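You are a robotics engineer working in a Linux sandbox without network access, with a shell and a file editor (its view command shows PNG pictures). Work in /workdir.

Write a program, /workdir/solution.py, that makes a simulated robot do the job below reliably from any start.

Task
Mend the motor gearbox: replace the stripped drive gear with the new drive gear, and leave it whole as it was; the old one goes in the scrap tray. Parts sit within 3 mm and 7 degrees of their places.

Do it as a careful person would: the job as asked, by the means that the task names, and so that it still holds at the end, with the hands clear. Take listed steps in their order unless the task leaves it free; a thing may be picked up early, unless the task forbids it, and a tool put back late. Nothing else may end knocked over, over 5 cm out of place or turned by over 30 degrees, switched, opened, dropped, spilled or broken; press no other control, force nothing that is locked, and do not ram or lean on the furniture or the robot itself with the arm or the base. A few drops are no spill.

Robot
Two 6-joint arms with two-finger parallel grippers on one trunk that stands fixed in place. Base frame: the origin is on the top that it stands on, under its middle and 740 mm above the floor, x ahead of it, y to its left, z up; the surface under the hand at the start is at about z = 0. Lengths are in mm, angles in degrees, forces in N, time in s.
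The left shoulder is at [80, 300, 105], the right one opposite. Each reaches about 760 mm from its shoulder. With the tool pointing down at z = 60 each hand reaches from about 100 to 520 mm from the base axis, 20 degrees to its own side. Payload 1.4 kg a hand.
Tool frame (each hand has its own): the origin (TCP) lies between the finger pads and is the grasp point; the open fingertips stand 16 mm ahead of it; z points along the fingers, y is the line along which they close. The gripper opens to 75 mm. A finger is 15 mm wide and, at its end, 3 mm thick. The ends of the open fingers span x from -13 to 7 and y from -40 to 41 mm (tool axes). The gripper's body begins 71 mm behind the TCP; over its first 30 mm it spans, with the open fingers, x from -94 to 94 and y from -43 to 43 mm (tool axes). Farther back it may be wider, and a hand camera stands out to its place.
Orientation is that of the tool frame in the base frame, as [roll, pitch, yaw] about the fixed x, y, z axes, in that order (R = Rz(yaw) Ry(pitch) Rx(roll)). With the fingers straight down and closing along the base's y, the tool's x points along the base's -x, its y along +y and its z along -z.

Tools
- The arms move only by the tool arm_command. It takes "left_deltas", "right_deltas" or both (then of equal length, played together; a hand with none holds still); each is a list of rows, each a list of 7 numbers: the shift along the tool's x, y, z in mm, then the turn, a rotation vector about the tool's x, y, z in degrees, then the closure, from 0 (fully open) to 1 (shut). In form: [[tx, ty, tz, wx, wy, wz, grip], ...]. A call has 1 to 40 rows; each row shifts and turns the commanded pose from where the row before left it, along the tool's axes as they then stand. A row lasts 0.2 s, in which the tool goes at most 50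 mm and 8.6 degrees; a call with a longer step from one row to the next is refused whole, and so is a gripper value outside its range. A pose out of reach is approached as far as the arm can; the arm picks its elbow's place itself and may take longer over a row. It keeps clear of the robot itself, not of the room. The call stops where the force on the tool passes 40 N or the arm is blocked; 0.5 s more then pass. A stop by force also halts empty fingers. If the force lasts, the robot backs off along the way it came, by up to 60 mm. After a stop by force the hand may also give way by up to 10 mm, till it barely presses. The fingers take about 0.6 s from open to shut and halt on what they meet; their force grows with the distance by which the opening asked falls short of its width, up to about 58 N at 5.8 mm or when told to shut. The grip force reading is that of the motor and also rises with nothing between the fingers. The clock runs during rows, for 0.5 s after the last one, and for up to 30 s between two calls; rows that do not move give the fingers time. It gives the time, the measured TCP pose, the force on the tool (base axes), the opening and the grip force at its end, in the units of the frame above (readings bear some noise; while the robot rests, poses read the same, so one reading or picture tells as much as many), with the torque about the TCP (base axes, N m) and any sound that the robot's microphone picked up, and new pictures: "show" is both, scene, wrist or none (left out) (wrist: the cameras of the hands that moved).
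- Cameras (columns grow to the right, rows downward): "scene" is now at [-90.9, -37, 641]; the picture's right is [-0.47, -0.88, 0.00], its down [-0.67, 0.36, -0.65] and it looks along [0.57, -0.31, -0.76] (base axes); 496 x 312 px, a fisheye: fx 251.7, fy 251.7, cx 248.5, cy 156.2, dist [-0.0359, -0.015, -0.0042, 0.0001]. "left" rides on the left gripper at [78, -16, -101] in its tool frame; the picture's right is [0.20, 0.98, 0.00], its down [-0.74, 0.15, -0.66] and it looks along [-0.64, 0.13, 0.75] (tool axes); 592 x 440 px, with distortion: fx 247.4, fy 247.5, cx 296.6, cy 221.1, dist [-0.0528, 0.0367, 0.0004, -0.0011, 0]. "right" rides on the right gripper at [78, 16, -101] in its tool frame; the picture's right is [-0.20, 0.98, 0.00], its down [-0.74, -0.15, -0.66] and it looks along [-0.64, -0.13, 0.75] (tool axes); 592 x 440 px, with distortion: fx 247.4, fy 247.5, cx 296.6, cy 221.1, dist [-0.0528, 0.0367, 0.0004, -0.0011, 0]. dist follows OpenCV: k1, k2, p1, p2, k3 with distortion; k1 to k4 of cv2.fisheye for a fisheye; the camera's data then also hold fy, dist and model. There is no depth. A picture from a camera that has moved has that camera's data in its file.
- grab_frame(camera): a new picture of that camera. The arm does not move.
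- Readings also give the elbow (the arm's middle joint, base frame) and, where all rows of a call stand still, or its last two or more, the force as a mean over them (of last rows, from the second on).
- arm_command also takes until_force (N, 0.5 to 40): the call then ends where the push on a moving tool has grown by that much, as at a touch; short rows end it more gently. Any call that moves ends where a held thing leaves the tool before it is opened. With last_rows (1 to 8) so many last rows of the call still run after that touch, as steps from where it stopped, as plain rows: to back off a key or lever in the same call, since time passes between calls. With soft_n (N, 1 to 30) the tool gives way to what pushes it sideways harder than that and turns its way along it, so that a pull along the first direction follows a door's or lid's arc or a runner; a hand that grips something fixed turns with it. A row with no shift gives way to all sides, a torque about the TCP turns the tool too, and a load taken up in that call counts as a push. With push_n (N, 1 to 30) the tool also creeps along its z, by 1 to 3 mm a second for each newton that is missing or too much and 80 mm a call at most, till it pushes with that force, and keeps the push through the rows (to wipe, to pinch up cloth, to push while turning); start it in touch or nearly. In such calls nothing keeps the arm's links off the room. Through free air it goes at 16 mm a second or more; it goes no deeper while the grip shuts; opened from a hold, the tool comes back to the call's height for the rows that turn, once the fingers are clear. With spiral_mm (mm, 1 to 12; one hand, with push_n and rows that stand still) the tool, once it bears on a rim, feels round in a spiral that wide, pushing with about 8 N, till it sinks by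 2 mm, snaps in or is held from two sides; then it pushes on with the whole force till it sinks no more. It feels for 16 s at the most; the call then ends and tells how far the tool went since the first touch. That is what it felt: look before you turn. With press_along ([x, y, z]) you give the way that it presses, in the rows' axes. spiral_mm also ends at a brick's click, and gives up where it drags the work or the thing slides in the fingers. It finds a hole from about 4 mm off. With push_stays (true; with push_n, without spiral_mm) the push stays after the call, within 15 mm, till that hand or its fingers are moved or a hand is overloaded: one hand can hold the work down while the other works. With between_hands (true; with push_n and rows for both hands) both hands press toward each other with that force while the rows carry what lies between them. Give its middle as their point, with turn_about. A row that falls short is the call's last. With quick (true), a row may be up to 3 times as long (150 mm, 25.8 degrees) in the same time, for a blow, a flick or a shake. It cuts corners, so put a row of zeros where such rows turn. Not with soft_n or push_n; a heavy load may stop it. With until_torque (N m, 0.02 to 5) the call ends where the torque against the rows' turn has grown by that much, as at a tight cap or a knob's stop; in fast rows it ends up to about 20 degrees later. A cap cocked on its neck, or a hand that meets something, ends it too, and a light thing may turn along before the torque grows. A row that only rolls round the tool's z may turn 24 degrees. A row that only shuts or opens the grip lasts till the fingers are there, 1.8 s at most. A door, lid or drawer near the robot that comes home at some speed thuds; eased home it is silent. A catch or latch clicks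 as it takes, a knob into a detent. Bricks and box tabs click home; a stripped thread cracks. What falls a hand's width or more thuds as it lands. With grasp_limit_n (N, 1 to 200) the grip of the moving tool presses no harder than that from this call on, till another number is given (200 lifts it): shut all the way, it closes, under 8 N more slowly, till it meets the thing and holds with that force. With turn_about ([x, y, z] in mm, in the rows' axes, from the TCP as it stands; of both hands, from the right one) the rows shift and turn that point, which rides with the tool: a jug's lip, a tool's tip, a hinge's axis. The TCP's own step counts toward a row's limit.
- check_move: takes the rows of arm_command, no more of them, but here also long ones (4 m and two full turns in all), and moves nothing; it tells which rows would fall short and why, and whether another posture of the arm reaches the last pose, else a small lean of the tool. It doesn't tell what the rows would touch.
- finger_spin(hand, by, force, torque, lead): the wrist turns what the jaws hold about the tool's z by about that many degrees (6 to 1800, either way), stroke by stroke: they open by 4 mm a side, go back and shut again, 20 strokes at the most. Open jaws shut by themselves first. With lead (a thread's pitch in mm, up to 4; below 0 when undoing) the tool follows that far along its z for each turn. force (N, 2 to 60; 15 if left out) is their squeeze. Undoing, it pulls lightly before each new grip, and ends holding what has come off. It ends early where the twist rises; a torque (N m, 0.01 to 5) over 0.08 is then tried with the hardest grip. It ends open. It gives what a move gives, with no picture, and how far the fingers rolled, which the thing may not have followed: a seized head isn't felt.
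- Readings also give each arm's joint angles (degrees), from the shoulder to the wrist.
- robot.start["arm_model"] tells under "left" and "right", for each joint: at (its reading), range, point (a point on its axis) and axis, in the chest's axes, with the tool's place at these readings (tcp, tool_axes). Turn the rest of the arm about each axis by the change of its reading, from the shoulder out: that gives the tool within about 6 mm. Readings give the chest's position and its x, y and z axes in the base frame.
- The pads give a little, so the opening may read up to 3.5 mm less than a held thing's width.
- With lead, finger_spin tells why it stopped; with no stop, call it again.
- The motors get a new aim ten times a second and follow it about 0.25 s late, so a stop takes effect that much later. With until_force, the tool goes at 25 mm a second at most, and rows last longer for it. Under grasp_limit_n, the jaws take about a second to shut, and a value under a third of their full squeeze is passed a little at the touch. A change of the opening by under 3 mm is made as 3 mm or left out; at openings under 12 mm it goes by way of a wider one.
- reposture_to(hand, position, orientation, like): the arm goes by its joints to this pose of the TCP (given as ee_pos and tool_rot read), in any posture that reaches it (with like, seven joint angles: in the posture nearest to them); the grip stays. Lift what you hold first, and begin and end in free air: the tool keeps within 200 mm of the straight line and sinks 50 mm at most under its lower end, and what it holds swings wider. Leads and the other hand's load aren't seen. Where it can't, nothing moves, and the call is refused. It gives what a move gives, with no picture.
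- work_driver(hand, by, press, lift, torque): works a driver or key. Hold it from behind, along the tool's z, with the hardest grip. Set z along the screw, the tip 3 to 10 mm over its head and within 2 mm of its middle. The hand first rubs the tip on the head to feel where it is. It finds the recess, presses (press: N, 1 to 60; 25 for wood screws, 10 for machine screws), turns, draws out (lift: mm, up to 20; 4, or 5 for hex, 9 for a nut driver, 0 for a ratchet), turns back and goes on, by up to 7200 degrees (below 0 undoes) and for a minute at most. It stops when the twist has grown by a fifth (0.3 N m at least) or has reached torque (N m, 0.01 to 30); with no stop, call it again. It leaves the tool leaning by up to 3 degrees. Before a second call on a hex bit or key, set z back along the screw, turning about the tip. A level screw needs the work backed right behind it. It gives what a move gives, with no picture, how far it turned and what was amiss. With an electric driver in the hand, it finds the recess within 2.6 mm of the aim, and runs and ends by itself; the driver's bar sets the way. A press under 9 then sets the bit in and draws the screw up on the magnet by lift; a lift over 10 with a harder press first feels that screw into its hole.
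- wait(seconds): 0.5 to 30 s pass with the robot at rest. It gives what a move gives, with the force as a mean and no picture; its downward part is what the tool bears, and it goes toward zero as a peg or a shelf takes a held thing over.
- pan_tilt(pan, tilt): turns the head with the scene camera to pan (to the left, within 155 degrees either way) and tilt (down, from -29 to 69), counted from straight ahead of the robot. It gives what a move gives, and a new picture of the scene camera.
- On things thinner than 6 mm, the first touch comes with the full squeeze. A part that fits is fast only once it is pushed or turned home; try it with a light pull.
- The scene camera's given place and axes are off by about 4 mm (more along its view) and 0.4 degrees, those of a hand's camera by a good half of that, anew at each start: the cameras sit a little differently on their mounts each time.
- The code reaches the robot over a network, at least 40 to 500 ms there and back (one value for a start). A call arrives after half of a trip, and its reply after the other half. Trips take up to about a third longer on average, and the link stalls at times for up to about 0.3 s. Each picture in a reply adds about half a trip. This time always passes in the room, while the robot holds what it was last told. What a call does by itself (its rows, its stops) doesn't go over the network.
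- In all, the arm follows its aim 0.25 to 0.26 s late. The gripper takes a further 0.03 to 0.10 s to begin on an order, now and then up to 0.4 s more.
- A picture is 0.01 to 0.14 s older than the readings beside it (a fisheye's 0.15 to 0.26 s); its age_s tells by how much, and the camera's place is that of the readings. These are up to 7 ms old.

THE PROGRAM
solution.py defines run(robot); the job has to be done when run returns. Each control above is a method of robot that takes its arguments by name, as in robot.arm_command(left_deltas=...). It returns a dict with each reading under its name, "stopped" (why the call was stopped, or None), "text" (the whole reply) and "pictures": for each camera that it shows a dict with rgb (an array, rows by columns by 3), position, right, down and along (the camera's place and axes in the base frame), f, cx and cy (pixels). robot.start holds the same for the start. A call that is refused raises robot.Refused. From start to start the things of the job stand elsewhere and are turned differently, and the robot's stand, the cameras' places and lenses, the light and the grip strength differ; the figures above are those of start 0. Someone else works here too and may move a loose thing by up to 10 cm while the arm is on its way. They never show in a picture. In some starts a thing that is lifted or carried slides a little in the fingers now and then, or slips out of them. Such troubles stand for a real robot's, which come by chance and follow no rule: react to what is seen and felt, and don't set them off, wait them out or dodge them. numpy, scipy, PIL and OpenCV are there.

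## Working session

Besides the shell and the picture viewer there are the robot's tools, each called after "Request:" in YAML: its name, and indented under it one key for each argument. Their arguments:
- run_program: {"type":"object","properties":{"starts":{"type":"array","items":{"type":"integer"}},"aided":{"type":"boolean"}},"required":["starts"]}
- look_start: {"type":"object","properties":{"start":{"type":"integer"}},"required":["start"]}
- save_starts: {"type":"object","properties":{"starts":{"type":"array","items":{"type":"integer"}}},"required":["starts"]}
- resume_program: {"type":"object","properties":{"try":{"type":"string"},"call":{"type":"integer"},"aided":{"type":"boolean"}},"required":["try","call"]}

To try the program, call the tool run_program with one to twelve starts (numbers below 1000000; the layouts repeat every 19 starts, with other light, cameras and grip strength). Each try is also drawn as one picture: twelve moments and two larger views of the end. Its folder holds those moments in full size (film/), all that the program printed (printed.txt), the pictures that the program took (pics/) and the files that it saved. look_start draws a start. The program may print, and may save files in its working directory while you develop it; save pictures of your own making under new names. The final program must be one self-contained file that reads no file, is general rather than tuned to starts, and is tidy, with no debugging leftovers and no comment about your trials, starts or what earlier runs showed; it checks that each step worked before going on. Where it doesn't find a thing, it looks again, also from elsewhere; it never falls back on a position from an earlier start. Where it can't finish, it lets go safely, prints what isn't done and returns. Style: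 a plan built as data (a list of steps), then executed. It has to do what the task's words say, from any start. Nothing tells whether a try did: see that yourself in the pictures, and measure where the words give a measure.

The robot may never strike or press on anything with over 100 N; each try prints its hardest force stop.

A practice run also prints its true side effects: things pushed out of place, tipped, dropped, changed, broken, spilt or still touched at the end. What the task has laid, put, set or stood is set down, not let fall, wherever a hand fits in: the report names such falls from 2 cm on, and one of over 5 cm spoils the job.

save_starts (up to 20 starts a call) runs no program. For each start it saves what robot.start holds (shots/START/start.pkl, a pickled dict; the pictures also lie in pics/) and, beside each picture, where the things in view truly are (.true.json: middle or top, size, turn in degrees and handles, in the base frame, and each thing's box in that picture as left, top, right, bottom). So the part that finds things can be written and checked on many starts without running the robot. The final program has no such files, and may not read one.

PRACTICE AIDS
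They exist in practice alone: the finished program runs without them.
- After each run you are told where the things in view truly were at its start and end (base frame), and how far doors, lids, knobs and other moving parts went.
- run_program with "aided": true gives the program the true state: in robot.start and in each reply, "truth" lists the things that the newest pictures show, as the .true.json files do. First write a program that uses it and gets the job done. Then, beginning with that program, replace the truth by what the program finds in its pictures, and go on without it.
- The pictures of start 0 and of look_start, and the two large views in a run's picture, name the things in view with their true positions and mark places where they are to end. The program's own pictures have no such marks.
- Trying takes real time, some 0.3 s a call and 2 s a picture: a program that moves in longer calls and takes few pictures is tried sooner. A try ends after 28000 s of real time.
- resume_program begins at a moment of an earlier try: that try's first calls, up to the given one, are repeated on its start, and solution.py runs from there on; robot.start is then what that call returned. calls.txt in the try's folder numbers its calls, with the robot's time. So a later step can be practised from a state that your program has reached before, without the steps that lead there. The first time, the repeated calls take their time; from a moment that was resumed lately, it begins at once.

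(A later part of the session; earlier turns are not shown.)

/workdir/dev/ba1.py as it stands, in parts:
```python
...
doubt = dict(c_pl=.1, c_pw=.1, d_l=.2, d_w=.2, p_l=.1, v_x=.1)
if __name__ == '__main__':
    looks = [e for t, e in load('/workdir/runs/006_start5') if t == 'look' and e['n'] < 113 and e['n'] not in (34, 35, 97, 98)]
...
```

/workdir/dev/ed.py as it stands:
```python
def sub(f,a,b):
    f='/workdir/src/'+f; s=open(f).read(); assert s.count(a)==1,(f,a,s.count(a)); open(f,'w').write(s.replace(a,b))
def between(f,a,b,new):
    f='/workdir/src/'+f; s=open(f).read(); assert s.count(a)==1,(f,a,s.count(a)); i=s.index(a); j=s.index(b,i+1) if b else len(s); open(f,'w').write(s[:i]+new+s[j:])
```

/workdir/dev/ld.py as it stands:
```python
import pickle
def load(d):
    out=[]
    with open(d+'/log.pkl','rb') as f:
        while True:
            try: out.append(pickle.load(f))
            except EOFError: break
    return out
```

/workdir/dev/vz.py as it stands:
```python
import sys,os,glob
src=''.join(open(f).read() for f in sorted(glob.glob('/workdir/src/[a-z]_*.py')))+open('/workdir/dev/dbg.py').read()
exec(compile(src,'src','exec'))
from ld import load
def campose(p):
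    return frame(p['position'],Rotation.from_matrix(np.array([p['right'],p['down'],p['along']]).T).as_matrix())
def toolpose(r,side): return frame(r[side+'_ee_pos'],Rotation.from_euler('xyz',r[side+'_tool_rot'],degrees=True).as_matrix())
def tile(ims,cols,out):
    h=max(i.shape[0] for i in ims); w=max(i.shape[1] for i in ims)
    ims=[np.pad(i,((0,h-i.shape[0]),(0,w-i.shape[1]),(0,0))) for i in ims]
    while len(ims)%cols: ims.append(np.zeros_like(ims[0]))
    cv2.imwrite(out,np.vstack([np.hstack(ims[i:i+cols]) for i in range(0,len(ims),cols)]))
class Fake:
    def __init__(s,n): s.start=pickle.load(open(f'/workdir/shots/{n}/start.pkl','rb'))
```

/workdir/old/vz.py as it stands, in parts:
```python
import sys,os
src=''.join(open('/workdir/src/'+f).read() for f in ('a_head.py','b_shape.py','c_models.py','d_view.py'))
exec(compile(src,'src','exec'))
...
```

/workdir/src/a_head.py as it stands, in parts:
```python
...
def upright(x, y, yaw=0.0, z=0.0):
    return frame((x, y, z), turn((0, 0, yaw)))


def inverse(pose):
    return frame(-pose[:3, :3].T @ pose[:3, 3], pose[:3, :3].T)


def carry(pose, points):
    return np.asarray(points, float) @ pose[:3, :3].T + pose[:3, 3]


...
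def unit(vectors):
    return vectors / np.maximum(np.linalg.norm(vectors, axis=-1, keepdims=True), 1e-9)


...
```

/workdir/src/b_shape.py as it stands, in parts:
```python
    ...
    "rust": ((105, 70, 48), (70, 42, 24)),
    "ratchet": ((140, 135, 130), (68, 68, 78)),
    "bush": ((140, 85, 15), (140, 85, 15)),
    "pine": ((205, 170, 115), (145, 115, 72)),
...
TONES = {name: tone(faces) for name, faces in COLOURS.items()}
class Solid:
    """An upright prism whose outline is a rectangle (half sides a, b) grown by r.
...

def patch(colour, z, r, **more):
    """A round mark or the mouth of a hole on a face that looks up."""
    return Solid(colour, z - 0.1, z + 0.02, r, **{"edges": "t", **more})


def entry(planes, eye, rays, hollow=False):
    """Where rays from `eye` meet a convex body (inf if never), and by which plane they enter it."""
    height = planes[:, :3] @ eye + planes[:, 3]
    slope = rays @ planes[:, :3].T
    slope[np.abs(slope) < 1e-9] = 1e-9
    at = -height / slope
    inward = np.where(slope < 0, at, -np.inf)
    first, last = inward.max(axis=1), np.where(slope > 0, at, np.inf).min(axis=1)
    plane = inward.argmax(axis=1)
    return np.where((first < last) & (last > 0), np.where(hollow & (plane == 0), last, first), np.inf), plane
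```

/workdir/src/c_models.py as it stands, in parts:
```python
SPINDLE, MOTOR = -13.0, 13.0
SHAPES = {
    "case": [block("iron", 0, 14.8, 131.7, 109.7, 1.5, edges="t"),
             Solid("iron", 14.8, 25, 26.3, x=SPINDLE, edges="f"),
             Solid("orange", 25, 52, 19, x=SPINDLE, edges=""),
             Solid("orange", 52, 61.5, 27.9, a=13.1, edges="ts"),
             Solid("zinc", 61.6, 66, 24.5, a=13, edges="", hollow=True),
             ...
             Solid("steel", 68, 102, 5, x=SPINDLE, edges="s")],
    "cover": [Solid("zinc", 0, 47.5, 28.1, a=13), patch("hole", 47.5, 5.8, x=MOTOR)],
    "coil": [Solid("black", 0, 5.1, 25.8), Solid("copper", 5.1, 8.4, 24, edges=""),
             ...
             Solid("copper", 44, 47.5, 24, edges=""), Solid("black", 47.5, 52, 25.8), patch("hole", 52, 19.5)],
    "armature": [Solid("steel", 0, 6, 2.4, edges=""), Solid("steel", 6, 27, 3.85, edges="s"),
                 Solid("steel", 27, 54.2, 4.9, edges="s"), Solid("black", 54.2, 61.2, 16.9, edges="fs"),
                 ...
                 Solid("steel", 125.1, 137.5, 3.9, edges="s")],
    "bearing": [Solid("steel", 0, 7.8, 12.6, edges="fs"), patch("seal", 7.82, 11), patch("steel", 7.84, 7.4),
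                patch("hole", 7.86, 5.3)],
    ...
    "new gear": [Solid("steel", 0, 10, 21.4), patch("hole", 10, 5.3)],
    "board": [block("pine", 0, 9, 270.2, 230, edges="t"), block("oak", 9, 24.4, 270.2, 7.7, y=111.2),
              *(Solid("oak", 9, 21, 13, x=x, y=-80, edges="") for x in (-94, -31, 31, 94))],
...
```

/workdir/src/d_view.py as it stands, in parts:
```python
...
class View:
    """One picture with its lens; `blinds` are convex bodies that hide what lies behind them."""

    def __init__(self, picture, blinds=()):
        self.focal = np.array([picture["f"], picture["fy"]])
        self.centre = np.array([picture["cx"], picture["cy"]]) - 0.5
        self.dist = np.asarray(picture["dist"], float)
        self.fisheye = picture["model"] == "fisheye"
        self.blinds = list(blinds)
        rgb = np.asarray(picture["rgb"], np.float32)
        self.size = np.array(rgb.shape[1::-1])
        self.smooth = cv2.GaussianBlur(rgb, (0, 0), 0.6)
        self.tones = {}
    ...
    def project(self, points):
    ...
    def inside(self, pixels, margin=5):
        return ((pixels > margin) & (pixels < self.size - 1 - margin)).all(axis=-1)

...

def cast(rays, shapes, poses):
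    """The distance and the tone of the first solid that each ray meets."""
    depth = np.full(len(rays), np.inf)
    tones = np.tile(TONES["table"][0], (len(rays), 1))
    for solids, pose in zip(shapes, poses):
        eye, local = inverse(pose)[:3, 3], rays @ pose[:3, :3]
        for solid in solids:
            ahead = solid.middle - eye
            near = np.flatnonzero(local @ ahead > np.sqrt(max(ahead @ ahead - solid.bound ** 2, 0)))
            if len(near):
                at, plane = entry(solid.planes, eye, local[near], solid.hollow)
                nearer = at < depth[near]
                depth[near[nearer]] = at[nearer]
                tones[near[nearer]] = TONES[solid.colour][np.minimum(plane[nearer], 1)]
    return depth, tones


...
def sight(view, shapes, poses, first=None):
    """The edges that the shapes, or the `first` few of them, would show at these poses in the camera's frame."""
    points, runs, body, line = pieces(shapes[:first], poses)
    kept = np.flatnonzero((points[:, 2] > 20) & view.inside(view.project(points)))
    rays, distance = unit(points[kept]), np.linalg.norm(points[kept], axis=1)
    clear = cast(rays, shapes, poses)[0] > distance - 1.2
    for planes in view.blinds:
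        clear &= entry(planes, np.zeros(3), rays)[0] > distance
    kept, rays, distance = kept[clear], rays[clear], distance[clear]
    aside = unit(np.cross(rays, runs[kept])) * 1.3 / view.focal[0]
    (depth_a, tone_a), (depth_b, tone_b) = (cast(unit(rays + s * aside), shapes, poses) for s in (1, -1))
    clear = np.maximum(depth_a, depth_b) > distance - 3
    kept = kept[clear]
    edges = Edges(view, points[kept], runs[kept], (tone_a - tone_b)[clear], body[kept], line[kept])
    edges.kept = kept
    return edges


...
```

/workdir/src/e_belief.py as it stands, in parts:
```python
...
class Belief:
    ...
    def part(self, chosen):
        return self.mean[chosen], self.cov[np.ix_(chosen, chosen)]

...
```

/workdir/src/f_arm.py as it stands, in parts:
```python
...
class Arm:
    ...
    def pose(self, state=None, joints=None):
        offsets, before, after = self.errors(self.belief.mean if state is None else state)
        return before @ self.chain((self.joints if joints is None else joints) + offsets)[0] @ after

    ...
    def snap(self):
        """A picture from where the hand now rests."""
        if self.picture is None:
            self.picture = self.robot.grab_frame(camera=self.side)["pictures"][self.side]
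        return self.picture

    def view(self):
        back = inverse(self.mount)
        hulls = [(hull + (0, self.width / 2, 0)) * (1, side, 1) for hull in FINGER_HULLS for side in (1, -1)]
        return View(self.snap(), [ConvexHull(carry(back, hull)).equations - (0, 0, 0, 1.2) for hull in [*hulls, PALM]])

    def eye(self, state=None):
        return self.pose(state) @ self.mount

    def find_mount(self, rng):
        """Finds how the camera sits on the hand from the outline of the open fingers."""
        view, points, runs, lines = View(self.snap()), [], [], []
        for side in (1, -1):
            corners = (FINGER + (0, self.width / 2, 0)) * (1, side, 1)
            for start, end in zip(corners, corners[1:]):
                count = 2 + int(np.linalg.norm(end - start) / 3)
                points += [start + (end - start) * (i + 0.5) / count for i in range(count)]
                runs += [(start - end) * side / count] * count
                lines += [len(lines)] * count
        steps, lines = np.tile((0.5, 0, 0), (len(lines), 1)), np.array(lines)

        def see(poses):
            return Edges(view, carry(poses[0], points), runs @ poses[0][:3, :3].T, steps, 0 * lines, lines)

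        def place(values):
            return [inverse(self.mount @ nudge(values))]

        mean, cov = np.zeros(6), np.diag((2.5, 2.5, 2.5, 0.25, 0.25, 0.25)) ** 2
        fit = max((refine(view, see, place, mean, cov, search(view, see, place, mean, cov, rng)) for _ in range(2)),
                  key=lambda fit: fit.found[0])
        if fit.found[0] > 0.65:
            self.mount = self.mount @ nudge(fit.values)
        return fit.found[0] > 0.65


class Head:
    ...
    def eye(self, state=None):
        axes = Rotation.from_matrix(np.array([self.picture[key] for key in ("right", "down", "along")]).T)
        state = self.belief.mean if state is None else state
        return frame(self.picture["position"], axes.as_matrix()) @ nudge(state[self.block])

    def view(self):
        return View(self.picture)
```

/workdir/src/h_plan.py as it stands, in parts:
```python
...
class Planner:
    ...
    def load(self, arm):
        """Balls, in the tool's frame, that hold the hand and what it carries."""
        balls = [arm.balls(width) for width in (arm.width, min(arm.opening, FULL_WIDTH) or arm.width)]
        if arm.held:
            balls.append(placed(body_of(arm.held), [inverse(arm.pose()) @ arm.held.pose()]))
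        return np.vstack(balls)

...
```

Request:
run_program:
  starts: [0,1,2,3,4,5,6,7,8,9,13,15]
  aided: true

```text
start 0: the program ran to its end; ended at 473 s after 126 calls; force stops 0; side effects: none; picture: runs/011_start0/film.png
truly, at the start (base frame, mm): drill gear case middle [366.0, 107.0, 51.0], turned -71.0 degrees; drive gear middle [340.0, -53.0, 22.0], turned -100.0 degrees; armature middle [370.0, 95.0, 125.0], turned -71.0 degrees; field coil middle [370.0, 95.0, 136.0], turned -71.0 degrees; gear cover middle [366.0, 107.0, 86.0], turned -71.0 degrees; scrap top [268.0, -213.0, 4.0], turned -56.0 degrees; scrap tray middle [268.0, -213.0, 14.0], turned -56.0 degrees; strip-down board middle [238.0, 415.0, 33.0], turned -88.0 degrees; gearbox leaflet middle [565.0, 123.0, 133.0], turned -90.0 degrees; spares board middle [345.0, -54.0, 13.0], turned -100.0 degrees
truly, at the end (base frame, mm): drill gear case middle [366.0, 107.0, 51.0], turned -71.0 degrees; drive gear middle [341.0, -53.0, 22.0], turned -104.0 degrees; ball bearing middle [446.0, 89.0, 4.0], turned 67.0 degrees; field coil middle [52.0, 60.0, 27.0], turned -117.0 degrees; gear cover middle [447.0, 385.0, 28.0], turned 46.0 degrees; stripped drive gear middle [289.0, -58.0, 11.0], turned 90.0 degrees; scrap top [268.0, -213.0, 4.0], turned -56.0 degrees; spares board middle [345.0, -54.0, 13.0], turned -100.0 degrees; scrap tray middle [268.0, -213.0, 14.0], turned -56.0 degrees; gearbox leaflet middle [567.0, 122.0, 133.0], turned -91.0 degrees
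coil [370. 384. 258.] -> [52.0, 60.0, 27.0] 90 -117.0
armature [372. 279. 123.] -> [402.0, 339.0, 18.0] 90 -29.0
cover [379. 341. 130.] -> [447.0, 384.0, 28.0] 90 45.0
bearing [366. 197. 149.] -> [446.0, 89.0, 4.0] 180 67.0
ratchet [378. 188. 133.] -> [426.0, 328.0, 16.0] 90 72.0
spacer [339. 261. 108.] -> [337.0, 260.0, 4.0] 0 -49.0
old gear [357.   2. 134.] -> [289.0, -58.0, 11.0] 162 90.0
#125 take left new gear - the left hand was stopped: stopped in row 6 (left hand): the held thing left the tool; the commanded pose is now the measured one
FAIL new gear the left hand was stopped: stopped in row 6 (left hand): the held thing left the tool; the commanded pose is now the measured one

start 1: the program ran to its end; ended at 527 s after 140 calls; force stops 0; side effects: gc worn was dropped, not set down; picture: runs/011_start1/film.png
truly, at the start (base frame, mm): drill gear case middle [379.0, 113.0, 51.0], turned -67.0 degrees; drive gear middle [327.0, -53.0, 22.0], turned -81.0 degrees; armature middle [384.0, 101.0, 125.0], turned -67.0 degrees; field coil middle [384.0, 101.0, 136.0], turned -67.0 degrees; gear cover middle [379.0, 113.0, 86.0], turned -67.0 degrees; scrap top [344.0, -209.0, 4.0], turned -79.0 degrees; scrap tray middle [344.0, -209.0, 14.0], turned -79.0 degrees; strip-down board middle [300.0, 397.0, 33.0], turned -74.0 degrees; gearbox leaflet middle [594.0, 190.0, 133.0], turned -93.0 degrees; spares board middle [332.0, -53.0, 13.0], turned -81.0 degrees
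truly, at the end (base frame, mm): drill gear case middle [379.0, 112.0, 51.0], turned -67.0 degrees; drive gear middle [362.0, 22.0, 16.0], turned -76.0 degrees; hammer ratchet middle [443.0, 270.0, 5.0], turned -8.0 degrees; armature middle [375.0, 213.0, 17.0], turned 103.0 degrees; field coil middle [274.0, 495.0, 35.0], turned 8.0 degrees; gear cover middle [603.0, 504.0, 28.0], turned -31.0 degrees; stripped drive gear middle [406.0, 16.0, 5.0], turned -82.0 degrees; scrap top [344.0, -209.0, 4.0], turned -79.0 degrees; scrap tray middle [344.0, -209.0, 14.0], turned -79.0 degrees; strip-down board middle [300.0, 398.0, 33.0], turned -74.0 degrees; spares board middle [332.0, -53.0, 13.0], turned -81.0 degrees
coil [274. 493. 211.] -> [274.0, 493.0, 35.0] 0 7.0
armature [387. 425. 153.] -> [375.0, 213.0, 18.0] 90 103.0
cover [391. 354. 133.] -> [603.0, 504.0, 28.0] 90 -31.0
bearing [372. 211. 121.] -> [372.0, 212.0, 38.0] 1 -54.0
ratchet [388. 214. 157.] -> [443.0, 270.0, 5.0] 180 -8.0
spacer [370. 274. 153.] -> [366.0, 244.0, 4.0] 180 69.0
old gear [405.  15. 120.] -> [406.0, 16.0, 5.0] 0 -82.0
new gear [361.   9. 112.] -> [362.0, 22.0, 16.0] 32 -76.0

start 2: the program ran to its end; ended at 500 s after 135 calls; force stops 0; side effects: none; picture: runs/011_start2/film.png
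truly, at the start (base frame, mm): drill gear case middle [225.0, 62.0, 51.0], turned -57.0 degrees; drive gear middle [372.0, -99.0, 22.0], turned -99.0 degrees; armature middle [232.0, 51.0, 125.0], turned -57.0 degrees; field coil middle [232.0, 51.0, 136.0], turned -57.0 degrees; gear cover middle [225.0, 62.0, 86.0], turned -57.0 degrees; scrap top [316.0, -274.0, 4.0], turned -126.0 degrees; scrap tray middle [316.0, -274.0, 14.0], turned -126.0 degrees; strip-down board middle [273.0, 369.0, 33.0], turned -81.0 degrees; spares board middle [377.0, -100.0, 13.0], turned -99.0 degrees; gearbox leaflet middle [552.0, 49.0, 133.0], turned -87.0 degrees
truly, at the end (base frame, mm): drill gear case middle [225.0, 62.0, 51.0], turned -57.0 degrees; drive gear middle [372.0, 115.0, 5.0], turned 29.0 degrees; hammer ratchet middle [377.0, -57.0, 14.0], turned -93.0 degrees; armature middle [114.0, 181.0, 18.0], turned 179.0 degrees; field coil middle [304.0, 445.0, 35.0], turned 29.0 degrees; gear cover middle [326.0, 293.0, 37.0], turned 87.0 degrees; stripped drive gear middle [344.0, -257.0, 9.0], turned -116.0 degrees; scrap top [316.0, -274.0, 4.0], turned -126.0 degrees; scrap tray middle [316.0, -274.0, 14.0], turned -126.0 degrees; strip-down board middle [273.0, 369.0, 33.0], turned -81.0 degrees; spares board middle [377.0, -100.0, 13.0], turned -98.0 degrees
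coil [306. 447. 220.] -> [304.0, 445.0, 35.0] 0 29.0
armature [392. 208. 180.] -> [114.0, 181.0, 18.0] 90 179.0
cover [351. 211. 148.] -> [326.0, 293.0, 37.0] 90 87.0
bearing [306. 159. 117.] -> [308.0, 149.0, 4.0] 0 -29.0
ratchet [349. 258. 140.] -> [377.0, -57.0, 14.0] 0 -93.0
spacer [355. 272. 119.] -> [363.0, 261.0, 13.0] 0 83.0
old gear [ 343. -244.   85.] -> [344.0, -257.0, 9.0] 0 -116.0
new gear [320.   8. 137.] -> [372.0, 115.0, 5.0] 180 29.0

start 3: the program ran to its end; ended at 599 s after 131 calls; force stops 0; side effects: none; picture: runs/011_start3/film.png
truly, at the start (base frame, mm): drill gear case middle [369.0, 160.0, 51.0], turned -58.0 degrees; drive gear middle [374.0, 6.0, 22.0], turned -89.0 degrees; armature middle [376.0, 149.0, 125.0], turned -58.0 degrees; field coil middle [376.0, 149.0, 136.0], turned -58.0 degrees; gear cover middle [369.0, 160.0, 86.0], turned -58.0 degrees; scrap top [388.0, -164.0, 4.0], turned -91.0 degrees; scrap tray middle [388.0, -164.0, 14.0], turned -91.0 degrees; strip-down board middle [253.0, 426.0, 33.0], turned -86.0 degrees; gearbox leaflet middle [571.0, 126.0, 133.0], turned -91.0 degrees; spares board middle [379.0, 6.0, 13.0], turned -89.0 degrees
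truly, at the end (base frame, mm): drill gear case middle [369.0, 160.0, 51.0], turned -58.0 degrees; drive gear middle [374.0, 130.0, 72.0], turned -75.0 degrees; hammer ratchet middle [350.0, 332.0, 14.0], turned 3.0 degrees; armature middle [326.0, 237.0, 18.0], turned 119.0 degrees; field coil middle [562.0, 721.0, 26.0], turned -49.0 degrees; stripped drive gear middle [707.0, -267.0, 5.0], turned 132.0 degrees; scrap top [388.0, -164.0, 4.0], turned -91.0 degrees; strip-down board middle [253.0, 426.0, 33.0], turned -86.0 degrees; scrap tray middle [388.0, -164.0, 14.0], turned -91.0 degrees; spares board middle [378.0, 6.0, 13.0], turned -89.0 degrees
coil [338. 442. 221.] -> [562.0, 721.0, 26.0] 180 -49.0
armature [432. 289. 211.] -> [319.0, 250.0, 18.0] 90 123.0
cover [312. 466. 109.] -> [232.0, 622.0, 28.0] 90 22.0
bearing [365. 274. 147.] -> [337.0, 282.0, 4.0] 180 -179.0
ratchet [346. 332. 143.] -> [350.0, 332.0, 14.0] 0 3.0
spacer [334. 326. 130.] -> [325.0, 328.0, 17.0] 31 -39.0
old gear [418. -42. 108.] -> [707.0, -267.0, 5.0] 0 132.0
new gear [377. 128. 129.] -> [374.0, 130.0, 72.0] 0 -75.0

start 4: the program ran to its end; ended at 524 s after 132 calls; force stops 0; side effects: gc worn was dropped, not set down; picture: runs/011_start4/film.png
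truly, at the start (base frame, mm): drill gear case middle [260.0, 101.0, 51.0], turned -61.0 degrees; drive gear middle [357.0, -56.0, 22.0], turned -87.0 degrees; armature middle [266.0, 89.0, 125.0], turned -61.0 degrees; field coil middle [266.0, 89.0, 136.0], turned -61.0 degrees; gear cover middle [260.0, 101.0, 86.0], turned -61.0 degrees; scrap top [379.0, -206.0, 4.0], turned -99.0 degrees; scrap tray middle [379.0, -206.0, 14.0], turned -99.0 degrees; strip-down board middle [341.0, 404.0, 33.0], turned -88.0 degrees; gearbox leaflet middle [592.0, 110.0, 133.0], turned -94.0 degrees; spares board middle [362.0, -56.0, 13.0], turned -87.0 degrees
truly, at the end (base frame, mm): drill gear case middle [259.0, 101.0, 51.0], turned -60.0 degrees; drive gear middle [307.0, 37.0, 15.0], turned -88.0 degrees; hammer ratchet middle [273.0, 250.0, 5.0], turned 157.0 degrees; armature middle [468.0, 231.0, 18.0], turned 34.0 degrees; gear cover middle [345.0, 572.0, 29.0], turned -85.0 degrees; stripped drive gear middle [370.0, -104.0, 13.0], turned -72.0 degrees; scrap top [379.0, -206.0, 4.0], turned -99.0 degrees; scrap tray middle [379.0, -206.0, 14.0], turned -99.0 degrees; strip-down board middle [341.0, 405.0, 33.0], turned -87.0 degrees; spares board middle [362.0, -56.0, 13.0], turned -87.0 degrees
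coil [337. 201. 221.] -> [134.0, 421.0, 28.0] 90 -92.0
armature [318.  90. 173.] -> [468.0, 231.0, 18.0] 87 34.0
cover [345. 392. 137.] -> [345.0, 572.0, 29.0] 90 -85.0
bearing [341. 270. 130.] -> [342.0, 266.0, 11.0] 38 -15.0
ratchet [333. 206. 150.] -> [273.0, 250.0, 5.0] 0 157.0
spacer [294. 158. 129.] -> [380.0, 208.0, 4.0] 0 -47.0
old gear [372. -73. 111.] -> [378.0, -83.0, 23.0] 26 -90.0
new gear [301.  46. 111.] -> [307.0, 37.0, 15.0] 28 -88.0

start 5: the program ran to its end; ended at 540 s after 129 calls; force stops 0; side effects: gc worn was dropped, not set down; picture: runs/011_start5/film.png
truly, at the start (base frame, mm): drill gear case middle [340.0, 111.0, 51.0], turned -107.0 degrees; drive gear middle [331.0, -65.0, 22.0], turned -93.0 degrees; armature middle [336.0, 99.0, 125.0], turned -107.0 degrees; field coil middle [336.0, 99.0, 136.0], turned -107.0 degrees; gear cover middle [340.0, 111.0, 86.0], turned -107.0 degrees; scrap top [318.0, -229.0, 4.0], turned -80.0 degrees; scrap tray middle [318.0, -229.0, 14.0], turned -80.0 degrees; strip-down board middle [280.0, 402.0, 33.0], turned -105.0 degrees; spares board middle [336.0, -65.0, 13.0], turned -93.0 degrees; gearbox leaflet middle [561.0, 51.0, 133.0], turned -90.0 degrees
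truly, at the end (base frame, mm): drill gear case middle [340.0, 111.0, 51.0], turned -107.0 degrees; drive gear middle [344.0, 30.0, 15.0], turned -173.0 degrees; spindle spacer middle [381.0, 133.0, 20.0], turned 180.0 degrees; hammer ratchet middle [330.0, 268.0, 14.0], turned -82.0 degrees; armature middle [563.0, 324.0, 18.0], turned 104.0 degrees; field coil middle [294.0, 493.0, 35.0], turned -31.0 degrees; gear cover middle [370.0, 543.0, 29.0], turned 37.0 degrees; stripped drive gear middle [402.0, -55.0, 22.0], turned -93.0 degrees; scrap top [318.0, -229.0, 4.0], turned -80.0 degrees; scrap tray middle [318.0, -229.0, 14.0], turned -80.0 degrees; strip-down board middle [280.0, 402.0, 33.0], turned -105.0 degrees; spares board middle [336.0, -65.0, 13.0], turned -93.0 degrees
coil [294. 495. 165.] -> [294.0, 493.0, 35.0] 0 -32.0
armature [419. 342. 186.] -> [563.0, 324.0, 18.0] 90 104.0
cover [368. 376. 136.] -> [370.0, 543.0, 29.0] 171 37.0
bearing [330. 283. 138.] -> [339.0, 296.0, 22.0] 90 49.0
ratchet [333. 268. 132.] -> [330.0, 268.0, 14.0] 0 -82.0
spacer [353. 172. 149.] -> [381.0, 133.0, 20.0] 180 180.0
old gear [389. -55. 109.] -> [402.0, -55.0, 22.0] 90 -93.0
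new gear [349.  44. 118.] -> [344.0, 30.0, 15.0] 31 -173.0

start 6: the program ran to its end; ended at 257 s after 64 calls; force stops 0; side effects: none; picture: runs/011_start6/film.png
truly, at the start (base frame, mm): drill gear case middle [278.0, 66.0, 51.0], turned -125.0 degrees; drive gear middle [370.0, -102.0, 22.0], turned -69.0 degrees; armature middle [270.0, 55.0, 125.0], turned -125.0 degrees; field coil middle [270.0, 55.0, 136.0], turned -125.0 degrees; gear cover middle [278.0, 66.0, 86.0], turned -125.0 degrees; scrap top [316.0, -258.0, 4.0], turned -97.0 degrees; scrap tray middle [316.0, -258.0, 14.0], turned -97.0 degrees; strip-down board middle [330.0, 383.0, 33.0], turned -106.0 degrees; spares board middle [374.0, -101.0, 13.0], turned -69.0 degrees; gearbox leaflet middle [602.0, 75.0, 133.0], turned -91.0 degrees
truly, at the end (base frame, mm): drill gear case middle [278.0, 66.0, 51.0], turned -125.0 degrees; drive gear middle [370.0, -102.0, 22.0], turned -69.0 degrees; hammer ratchet middle [285.0, 77.0, 90.0], turned -120.0 degrees; ball bearing middle [285.0, 77.0, 99.0], turned -120.0 degrees; armature middle [402.0, 320.0, 29.0], turned -141.0 degrees; gear cover middle [279.0, 321.0, 37.0], turned -124.0 degrees; stripped drive gear middle [285.0, 77.0, 73.0], turned -122.0 degrees; scrap top [316.0, -258.0, 4.0], turned -97.0 degrees; spares board middle [374.0, -101.0, 13.0], turned -69.0 degrees; scrap tray middle [316.0, -258.0, 14.0], turned -97.0 degrees; gearbox leaflet middle [602.0, 75.0, 133.0], turned -91.0 degrees; strip-down board middle [330.0, 383.0, 33.0], turned -106.0 degrees
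coil [323. 450. 189.] -> [321.0, 449.0, 35.0] 0 -46.0
armature [450. 303. 171.] -> [402.0, 320.0, 29.0] 94 -141.0
cover [350. 388. 123.] -> [279.0, 321.0, 37.0] 90 -124.0
#64 take left bearing - the bearing is not where it was
FAIL bearing the bearing is not where it was

start 7: the program ran to its end; ended at 533 s after 133 calls; force stops 0; side effects: gc worn was dropped, not set down; picture: runs/011_start7/film.png
truly, at the start (base frame, mm): drill gear case middle [236.0, 152.0, 51.0], turned -105.0 degrees; drive gear middle [388.0, -52.0, 22.0], turned -106.0 degrees; armature middle [233.0, 139.0, 125.0], turned -105.0 degrees; field coil middle [233.0, 139.0, 136.0], turned -105.0 degrees; gear cover middle [236.0, 152.0, 86.0], turned -105.0 degrees; scrap top [335.0, -196.0, 4.0], turned -87.0 degrees; scrap tray middle [335.0, -196.0, 14.0], turned -87.0 degrees; strip-down board middle [302.0, 417.0, 33.0], turned -68.0 degrees; gearbox leaflet middle [596.0, 183.0, 133.0], turned -94.0 degrees; spares board middle [393.0, -53.0, 13.0], turned -106.0 degrees
truly, at the end (base frame, mm): drill gear case middle [236.0, 152.0, 51.0], turned -105.0 degrees; drive gear middle [333.0, 46.0, 5.0], turned -98.0 degrees; hammer ratchet middle [296.0, 212.0, 23.0], turned 34.0 degrees; armature middle [252.0, 233.0, 18.0], turned 78.0 degrees; field coil middle [263.0, 505.0, 35.0], turned -17.0 degrees; gear cover middle [307.0, 382.0, 33.0], turned -2.0 degrees; stripped drive gear middle [324.0, -43.0, 5.0], turned 75.0 degrees; scrap top [335.0, -196.0, 4.0], turned -87.0 degrees; strip-down board middle [302.0, 418.0, 33.0], turned -68.0 degrees; scrap tray middle [335.0, -196.0, 14.0], turned -87.0 degrees; spares board middle [393.0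, -53.0, 13.0], turned -106.0 degrees
coil [265. 509. 220.] -> [263.0, 506.0, 35.0] 0 -17.0
armature [330. 243. 128.] -> [250.0, 234.0, 20.0] 94 71.0
cover [309. 383. 124.] -> [307.0, 382.0, 33.0] 0 -2.0
bearing [342. 280. 147.] -> [497.0, 406.0, 4.0] 180 99.0
ratchet [288. 200. 148.] -> [296.0, 212.0, 23.0] 171 34.0
spacer [335. 284. 117.] -> [343.0, 260.0, 4.0] 180 116.0
old gear [346. -44. 137.] -> [324.0, -43.0, 5.0] 180 75.0
new gear [327.  69. 132.] -> [333.0, 46.0, 5.0] 0 -98.0

start 8: the program ran to its end; ended at 529 s after 135 calls; force stops 0; side effects: gc worn was dropped, not set down; picture: runs/011_start8/film.png
truly, at the start (base frame, mm): drill gear case middle [316.0, 153.0, 51.0], turned -107.0 degrees; drive gear middle [274.0, -7.0, 22.0], turned -87.0 degrees; armature middle [312.0, 140.0, 125.0], turned -107.0 degrees; field coil middle [312.0, 140.0, 136.0], turned -107.0 degrees; gear cover middle [316.0, 153.0, 86.0], turned -107.0 degrees; scrap top [280.0, -172.0, 4.0], turned -89.0 degrees; strip-down board middle [311.0, 412.0, 33.0], turned -91.0 degrees; scrap tray middle [280.0, -172.0, 14.0], turned -89.0 degrees; gearbox leaflet middle [556.0, 96.0, 133.0], turned -93.0 degrees; spares board middle [279.0, -7.0, 13.0], turned -87.0 degrees
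truly, at the end (base frame, mm): drill gear case middle [316.0, 153.0, 51.0], turned -107.0 degrees; drive gear middle [289.0, -96.0, 5.0], turned 171.0 degrees; hammer ratchet middle [46.0, 59.0, 16.0], turned 79.0 degrees; armature middle [371.0, 304.0, 27.0], turned 71.0 degrees; field coil middle [387.0, 346.0, 35.0], turned -41.0 degrees; gear cover middle [257.0, 393.0, 40.0], turned 143.0 degrees; stripped drive gear middle [370.0, -11.0, 5.0], turned 141.0 degrees; scrap top [280.0, -180.0, 4.0], turned -90.0 degrees; strip-down board middle [312.0, 412.0, 33.0], turned -91.0 degrees; scrap tray middle [280.0, -180.0, 14.0], turned -90.0 degrees; spares board middle [278.0, -6.0, 13.0], turned -87.0 degrees
coil [363. 346. 257.] -> [387.0, 324.0, 35.0] 0 -20.0
armature [427. 205. 176.] -> [371.0, 304.0, 27.0] 92 71.0
cover [344. 341. 121.] -> [257.0, 393.0, 40.0] 164 143.0
bearing [338. 207. 128.] -> [338.0, 208.0, 20.0] 0 -99.0
ratchet [350. 261. 130.] -> [46.0, 59.0, 16.0] 90 79.0
spacer [352. 291. 128.] -> [212.0, 154.0, 4.0] 0 -55.0
old gear [332. -51. 103.] -> [370.0, -11.0, 5.0] 0 141.0
new gear [277. -22. 146.] -> [289.0, -96.0, 5.0] 0 171.0

start 9: the program ran to its end; ended at 527 s after 134 calls; force stops 0; side effects: gc worn was dropped, not set down; picture: runs/011_start9/film.png
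truly, at the start (base frame, mm): drill gear case middle [287.0, 115.0, 51.0], turned -116.0 degrees; drive gear middle [338.0, -41.0, 22.0], turned -89.0 degrees; armature middle [281.0, 104.0, 125.0], turned -116.0 degrees; field coil middle [281.0, 104.0, 136.0], turned -116.0 degrees; gear cover middle [287.0, 115.0, 86.0], turned -116.0 degrees; scrap top [410.0, -209.0, 4.0], turned -96.0 degrees; scrap tray middle [410.0, -209.0, 14.0], turned -96.0 degrees; strip-down board middle [270.0, 414.0, 33.0], turned -96.0 degrees; gearbox leaflet middle [572.0, 127.0, 133.0], turned -96.0 degrees; spares board middle [343.0, -41.0, 13.0], turned -89.0 degrees
truly, at the end (base frame, mm): drill gear case middle [287.0, 115.0, 51.0], turned -116.0 degrees; drive gear middle [337.0, 27.0, 5.0], turned -96.0 degrees; hammer ratchet middle [331.0, 261.0, 13.0], turned -87.0 degrees; armature middle [436.0, 200.0, 18.0], turned 134.0 degrees; field coil middle [316.0, 459.0, 37.0], turned 12.0 degrees; gear cover middle [352.0, 316.0, 45.0], turned -28.0 degrees; stripped drive gear middle [435.0, 56.0, 5.0], turned 119.0 degrees; scrap top [410.0, -209.0, 4.0], turned -96.0 degrees; strip-down board middle [270.0, 414.0, 33.0], turned -96.0 degrees; scrap tray middle [410.0, -209.0, 14.0], turned -96.0 degrees; spares board middle [341.0, -42.0, 13.0], turned -89.0 degrees
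coil [329. 424. 223.] -> [316.0, 459.0, 37.0] 90 12.0
armature [366. 279. 190.] -> [436.0, 200.0, 18.0] 90 134.0
cover [355. 323. 161.] -> [352.0, 316.0, 45.0] 20 -28.0
bearing [328. 252. 129.] -> [329.0, 250.0, 4.0] 0 -88.0
ratchet [331. 260. 129.] -> [331.0, 261.0, 13.0] 2 -87.0
spacer [337. 228. 125.] -> [384.0, 290.0, 4.0] 0 -20.0
old gear [373.  23. 129.] -> [435.0, 56.0, 5.0] 0 119.0
new gear [335.  22. 112.] -> [337.0, 27.0, 5.0] 0 -96.0

start 13: the program ran to its end; ended at 539 s after 135 calls; force stops 0; side effects: none; picture: runs/011_start13/film.png
truly, at the start (base frame, mm): drill gear case middle [360.0, 108.0, 51.0], turned -107.0 degrees; drive gear middle [353.0, -47.0, 22.0], turned -99.0 degrees; armature middle [356.0, 95.0, 125.0], turned -107.0 degrees; field coil middle [356.0, 95.0, 136.0], turned -107.0 degrees; gear cover middle [360.0, 108.0, 86.0], turned -107.0 degrees; scrap top [409.0, -194.0, 4.0], turned -115.0 degrees; scrap tray middle [409.0, -194.0, 14.0], turned -115.0 degrees; strip-down board middle [299.0, 380.0, 33.0], turned -114.0 degrees; gearbox leaflet middle [577.0, 210.0, 133.0], turned -89.0 degrees; spares board middle [358.0, -47.0, 13.0], turned -99.0 degrees
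truly, at the end (base frame, mm): drill gear case middle [360.0, 108.0, 51.0], turned -107.0 degrees; drive gear middle [696.0, -18.0, 7.0], turned -66.0 degrees; hammer ratchet middle [322.0, 263.0, 14.0], turned -84.0 degrees; ball bearing middle [423.0, 180.0, 4.0], turned 122.0 degrees; armature middle [476.0, 251.0, 18.0], turned 23.0 degrees; field coil middle [477.0, 329.0, 26.0], turned -135.0 degrees; gear cover middle [391.0, 443.0, 33.0], turned -34.0 degrees; stripped drive gear middle [428.0, -101.0, 5.0], turned -133.0 degrees; scrap top [409.0, -194.0, 4.0], turned -115.0 degrees; strip-down board middle [298.0, 382.0, 33.0], turned -114.0 degrees; scrap tray middle [409.0, -194.0, 14.0], turned -115.0 degrees; spares board middle [358.0, -47.0, 13.0], turned -99.0 degrees
coil [390. 349. 237.] -> [474.0, 330.0, 28.0] 176 -133.0
armature [381. 343. 188.] -> [476.0, 251.0, 18.0] 90 23.0
cover [363. 360. 112.] -> [391.0, 443.0, 33.0] 180 -34.0
bearing [351. 215. 155.] -> [423.0, 180.0, 4.0] 180 122.0
ratchet [323. 264. 101.] -> [322.0, 263.0, 14.0] 0 -84.0
spacer [330. 257. 114.] -> [242.0, 419.0, 19.0] 90 -68.0
old gear [ 432. -101.   91.] -> [428.0, -101.0, 5.0] 0 -133.0
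new gear [385.  59. 149.] -> [696.0, -18.0, 7.0] 4 -66.0

start 15: the program ran to its end; ended at 542 s after 128 calls; force stops 0; side effects: none; picture: runs/011_start15/film.png
truly, at the start (base frame, mm): drill gear case middle [252.0, 35.0, 51.0], turned -89.0 degrees; drive gear middle [321.0, -126.0, 22.0], turned -119.0 degrees; armature middle [252.0, 22.0, 125.0], turned -89.0 degrees; field coil middle [252.0, 22.0, 136.0], turned -89.0 degrees; gear cover middle [252.0, 35.0, 86.0], turned -89.0 degrees; scrap top [373.0, -314.0, 4.0], turned -120.0 degrees; scrap tray middle [373.0, -314.0, 14.0], turned -120.0 degrees; strip-down board middle [298.0, 270.0, 33.0], turned -96.0 degrees; spares board middle [326.0, -128.0, 13.0], turned -119.0 degrees; gearbox leaflet middle [583.0, -22.0, 133.0], turned -97.0 degrees
truly, at the end (base frame, mm): drill gear case middle [252.0, 35.0, 51.0], turned -89.0 degrees; drive gear middle [287.0, -9.0, 21.0], turned -104.0 degrees; spindle spacer middle [307.0, 134.0, 13.0], turned -68.0 degrees; hammer ratchet middle [295.0, 107.0, 15.0], turned 5.0 degrees; ball bearing middle [302.0, 173.0, 13.0], turned 94.0 degrees; armature middle [226.0, 281.0, 27.0], turned 89.0 degrees; field coil middle [352.0, 300.0, 35.0], turned -33.0 degrees; gear cover middle [374.0, 226.0, 55.0], turned -40.0 degrees; stripped drive gear middle [312.0, -63.0, 12.0], turned -114.0 degrees; scrap top [373.0, -314.0, 4.0], turned -120.0 degrees; scrap tray middle [373.0, -314.0, 14.0], turned -120.0 degrees; spares board middle [326.0, -128.0, 13.0], turned -119.0 degrees; strip-down board middle [298.0, 270.0, 33.0], turned -96.0 degrees; gearbox leaflet middle [583.0, -22.0, 133.0], turned -97.0 degrees
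coil [353. 301. 220.] -> [352.0, 300.0, 35.0] 0 -33.0
armature [355. 105. 164.] -> [226.0, 281.0, 27.0] 90 89.0
cover [357. 232. 128.] -> [374.0, 226.0, 55.0] 68 -40.0
bearing [332. 163. 157.] -> [302.0, 173.0, 13.0] 180 94.0
ratchet [273.  74. 128.] -> [295.0, 107.0, 16.0] 126 5.0
spacer [308. 134. 124.] -> [307.0, 134.0, 13.0] 0 -68.0
old gear [359. -71. 133.] -> [312.0, -63.0, 12.0] 160 -114.0
new gear [293. -12. 125.] -> [287.0, -9.0, 21.0] 0 -104.0
```

```bash
cd /workdir/dev; cat > dd.py <<'E'
# drop data: list of dict(name,last,truth,looks)
from vz import *
def drops(pat='011'):
    out=[]
    for d in sorted(glob.glob(f'/workdir/runs/{pat}_start*'),key=lambda s:int(s.split('start')[1])):
        f=open(d+'/log.pkl','rb'); cur=None; gone={}
        while True:
            try: tag,it=pickle.load(f)
            except EOFError: break
            if tag=='drop': cur=dict(it,looks=[],start=int(d.split('start')[1]),gone=dict(gone))
            elif tag=='look' and cur: cur['looks'].append(it)
            elif tag=='end' and cur: cur['truth']=it['truth']; gone[cur['name']]=it['truth']; out.append(cur); cur=None
    return out
def picture(l):
    p=dict(l['pic']); p['rgb']=cv2.imdecode(p['rgb'],1); return p
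if __name__=='__main__':
    D=drops(); pickle.dump(D,open('/tmp/drops.pkl','wb')); print(len(D))
    for names,out in ((('coil','armature','cover'),'/tmp/m.png'),(('bearing','ratchet','spacer','old gear','new gear'),'/tmp/m2.png')):
        ims=[]
        for name in names:
            for d in D:
                if d['name']!=name: continue
                best=None
                for l in d['looks']:
                    p=picture(l); v=View(p); c=carry(inverse(l['eye']),d['truth']['centre']); px=v.project(c)
                    if c[2]>20 and v.inside(px,25):
                        if l['side']!='scene' and px[1]>215 and 90<px[0]<500: continue
                        if best is None or np.linalg.norm(c)<best[0]: best=(np.linalg.norm(c),p,px,l['side'])
                if best is None: im=np.zeros((150,150,3),np.uint8)
                else:
                    dist,p,px,side=best; r=int({'armature':85,'cover':58,'coil':50}.get(name,32)*250/dist)+4
                    im=cv2.resize(cv2.getRectSubPix(p['rgb'][:,:,::-1].copy(),(2*r,2*r),tuple(px)),(150,150),interpolation=cv2.INTER_CUBIC)
                    if side!='scene': im=im[::-1,::-1].copy()
                cv2.putText(im,'%d t%d'%(d['start'],d['truth']['tilt']),(2,12),0,0.45,(0,255,255),1); ims.append(im)
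        tile(ims,12,out)
E
python dd.py
```

```text
90
```

View /tmp/m.png

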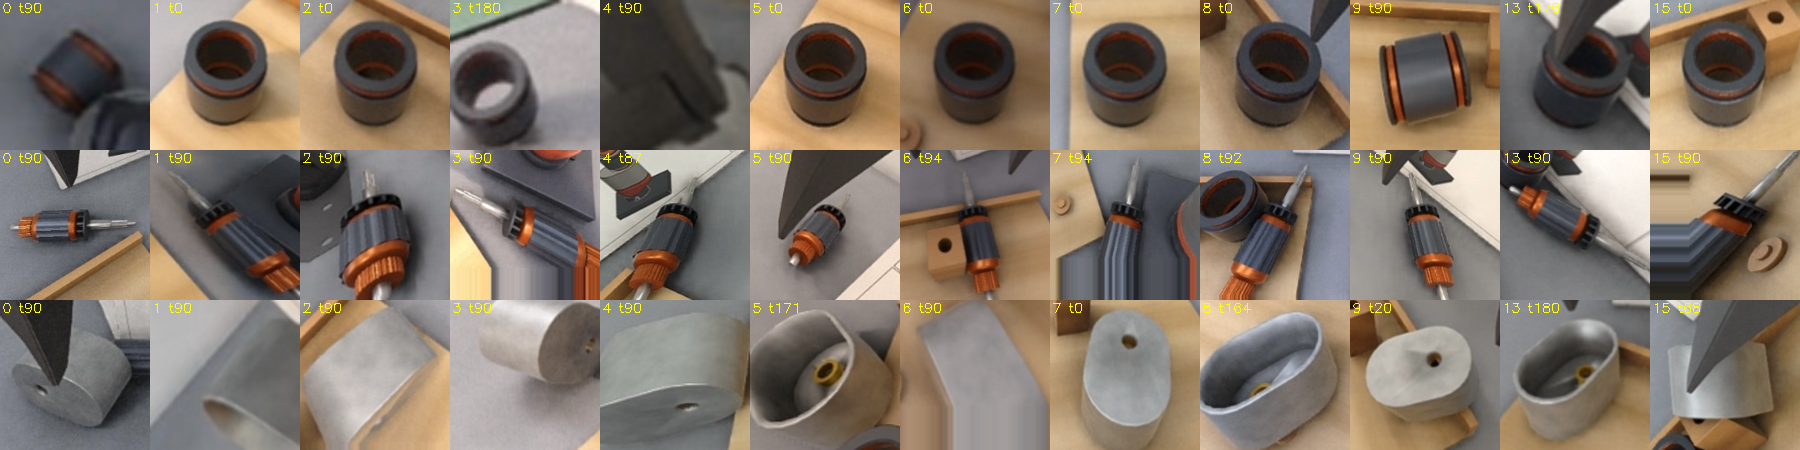

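View /tmp/m2.png

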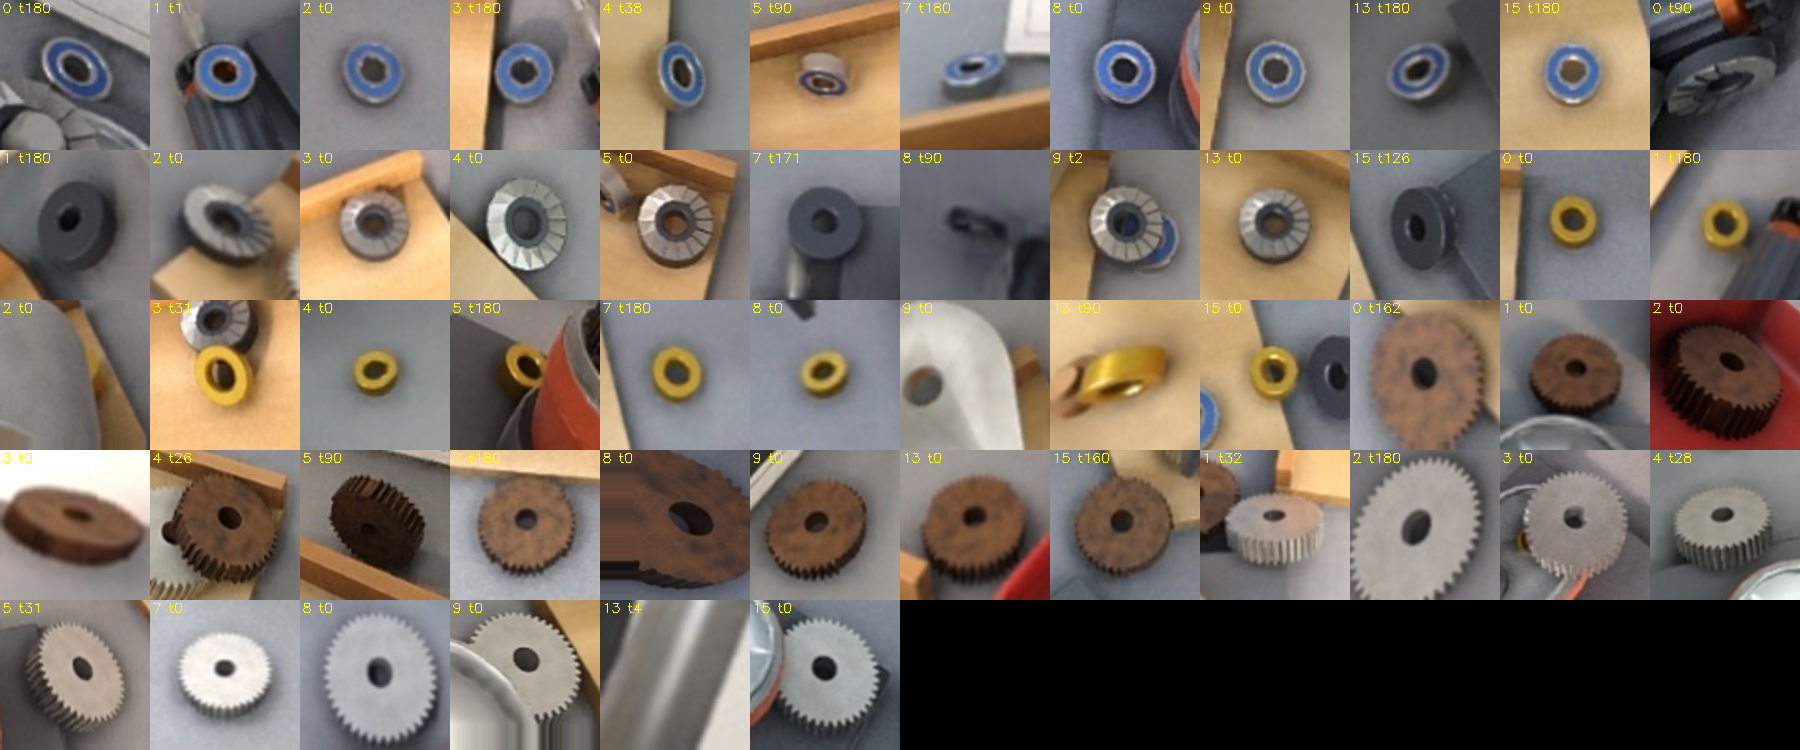

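```bash
cd /workdir/dev; export OMP_NUM_THREADS=1; cp -r ../src /tmp/src_v1; python - <<'E'
from ed import *
sub('b_shape.py','''    "ratchet": ((140, 135, 130), (68, 68, 78)),
''','''    "teeth": ((140, 135, 130), (110, 108, 105)),
    "slate": ((78, 80, 90), (62, 63, 73)),
    "shade": ((95, 95, 93), (75, 75, 73)),
''')
between('b_shape.py','def patch(','def entry','''def patch(colour, z, r, **more):
    """A round mark or the mouth of a hole: on a top face or, at a height of nought or less, on the foot."""
    if z <= 0:
        return Solid(colour, z - 0.02, z + 0.1, r, **{"edges": "f", **more})
    return Solid(colour, z - 0.1, z + 0.02, r, **{"edges": "t", **more})


def marks(height, *rings):
    """Rings (colour, radius), the widest first, that are alike on both faces of a part."""
    return [patch(colour, z, r) for i, (colour, r) in enumerate(rings) for z in (-0.02 * i, height + 0.02 * i)]


''')
between('c_models.py','''    "cover": [Solid''','''    "armature": [''','''    "cover": [Solid("zinc", 0, 47.5, 28.1, a=13), patch("hole", 47.5, 5.8, x=MOTOR), patch("shade", 0, 25.3, a=13)],
    "coil": [Solid("black", 0, 5.1, 25.8), Solid("copper", 5.1, 8.4, 24, edges=""),
             Solid("black", 8.4, 44, 25.8, edges="tf"), Solid("blue", 10.5, 41.5, 27.3, edges="s"),
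             Solid("copper", 44, 47.5, 24, edges=""), Solid("black", 47.5, 52, 25.8), *marks(52, ("hole", 19.5))],
''')
between('c_models.py','''    "bearing": [Solid''','''    "board": [''','''    "bearing": [Solid("steel", 0, 7.8, 12.6, edges="fs"), *marks(7.8, ("seal", 11), ("steel", 7.4), ("hole", 5.3))],
    "ratchet": [Solid("slate", 0, 7.5, 16.1), patch("teeth", 7.5, 16.1, edges=""), patch("blue", 7.52, 8.75),
                patch("hole", 0, 5.3)],
    "spacer": [Solid("brass", 0, 7.2, 10.1), *marks(7.2, ("hole", 5.9))],
    "old gear": [Solid("rust", 0, 10, 21.4), *marks(10, ("hole", 5.45))],
    "new gear": [Solid("steel", 0, 10, 21.4), *marks(10, ("hole", 5.3))],
''')
sub('d_view.py','''    """One picture with its lens; `blinds` are convex bodies that hide what lies behind them."""

    def __init__(self, picture, blinds=()):
''','''    """One picture with its lens and its camera's pose; `blinds` are convex bodies that hide what lies behind them."""

    def __init__(self, picture, eye, blinds=()):
        self.eye = eye
''')
sub('d_view.py','def cast(rays, shapes, poses):','def cast(rays, shapes, poses, up):')
sub('d_view.py','''                tones[near[nearer]] = TONES[solid.colour][np.minimum(plane[nearer], 1)]
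''','''                lit = np.clip(solid.planes[plane[nearer], :3] @ (up @ pose[:3, :3]), 0, 1)
                tones[near[nearer]] = np.c_[lit, 1 - lit] @ TONES[solid.colour]
''')
sub('d_view.py','''    clear = cast(rays, shapes, poses)[0] > distance - 1.2
''','''    up = view.eye[2, :3]
    clear = cast(rays, shapes, poses, up)[0] > distance - 1.2
''')
sub('d_view.py','cast(unit(rays + s * aside), shapes, poses)','cast(unit(rays + s * aside), shapes, poses, up)')
sub('f_arm.py','''return View(self.snap(), [ConvexHull''','''return View(self.snap(), self.eye(), [ConvexHull''')
sub('f_arm.py','View(self.snap()), []','View(self.snap(), self.eye()), []')
sub('f_arm.py','return View(self.picture)','return View(self.picture, self.eye())')
E
python - <<'E'
from dd import *
D=pickle.load(open('/tmp/drops.pkl','rb'))
print([ (l['side'], l['eye'][:3,3].round()) for l in D[1]['looks']], D[1]['looks'][0].keys(), D[1]['looks'][0]['things'].keys())
import cProfile
d=D[13]; l=d['looks'][1]; p=picture(l); v=View(p,l['eye']); back=inverse(l['eye'])
for name in ('spacer','cover','armature','coil'):
    t=time.time()
    for i in range(50): e=sight(v,[SHAPES[name]],[back@upright(*d['last'][:2,3])])
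    print(name,(time.time()-t)/50,len(e.body))
    t=time.time()
    for i in range(50): e=sight(v,[SHAPES[name],SHAPES['board'],SHAPES['case']],[back@upright(*d['last'][:2,3]),back@l['things']['board'][0],back@l['things']['case'][0]],1)
    print(name,(time.time()-t)/50,len(e.body))
E
```

```text
[('left', array([243., 298., 273.])), ('left', array([251., 271., 250.])), ('left', array([284., 191., 218.])), ('left', array([270., 350., 223.])), ('right', array([178., -51., 252.])), ('scene', array([-86.,  16., 633.]))] dict_keys(['n', 'side', 'pic', 'eye', 'truth', 'mount', 'width', 'joints', 'things']) dict_keys(['case', 'cover', 'bearing', 'ratchet', 'spacer', 'old gear', 'new gear', 'board', 'rest', 'spares', 'tray'])
spacer 0.0021508502960205077 145
spacer 0.002835812568664551 145
cover 0.002302684783935547 172
cover 0.002998003959655762 159
armature 0.004754848480224609 283
armature 0.005397582054138183 283
coil 0.005828900337219238 290
coil 0.006537737846374511 285
```

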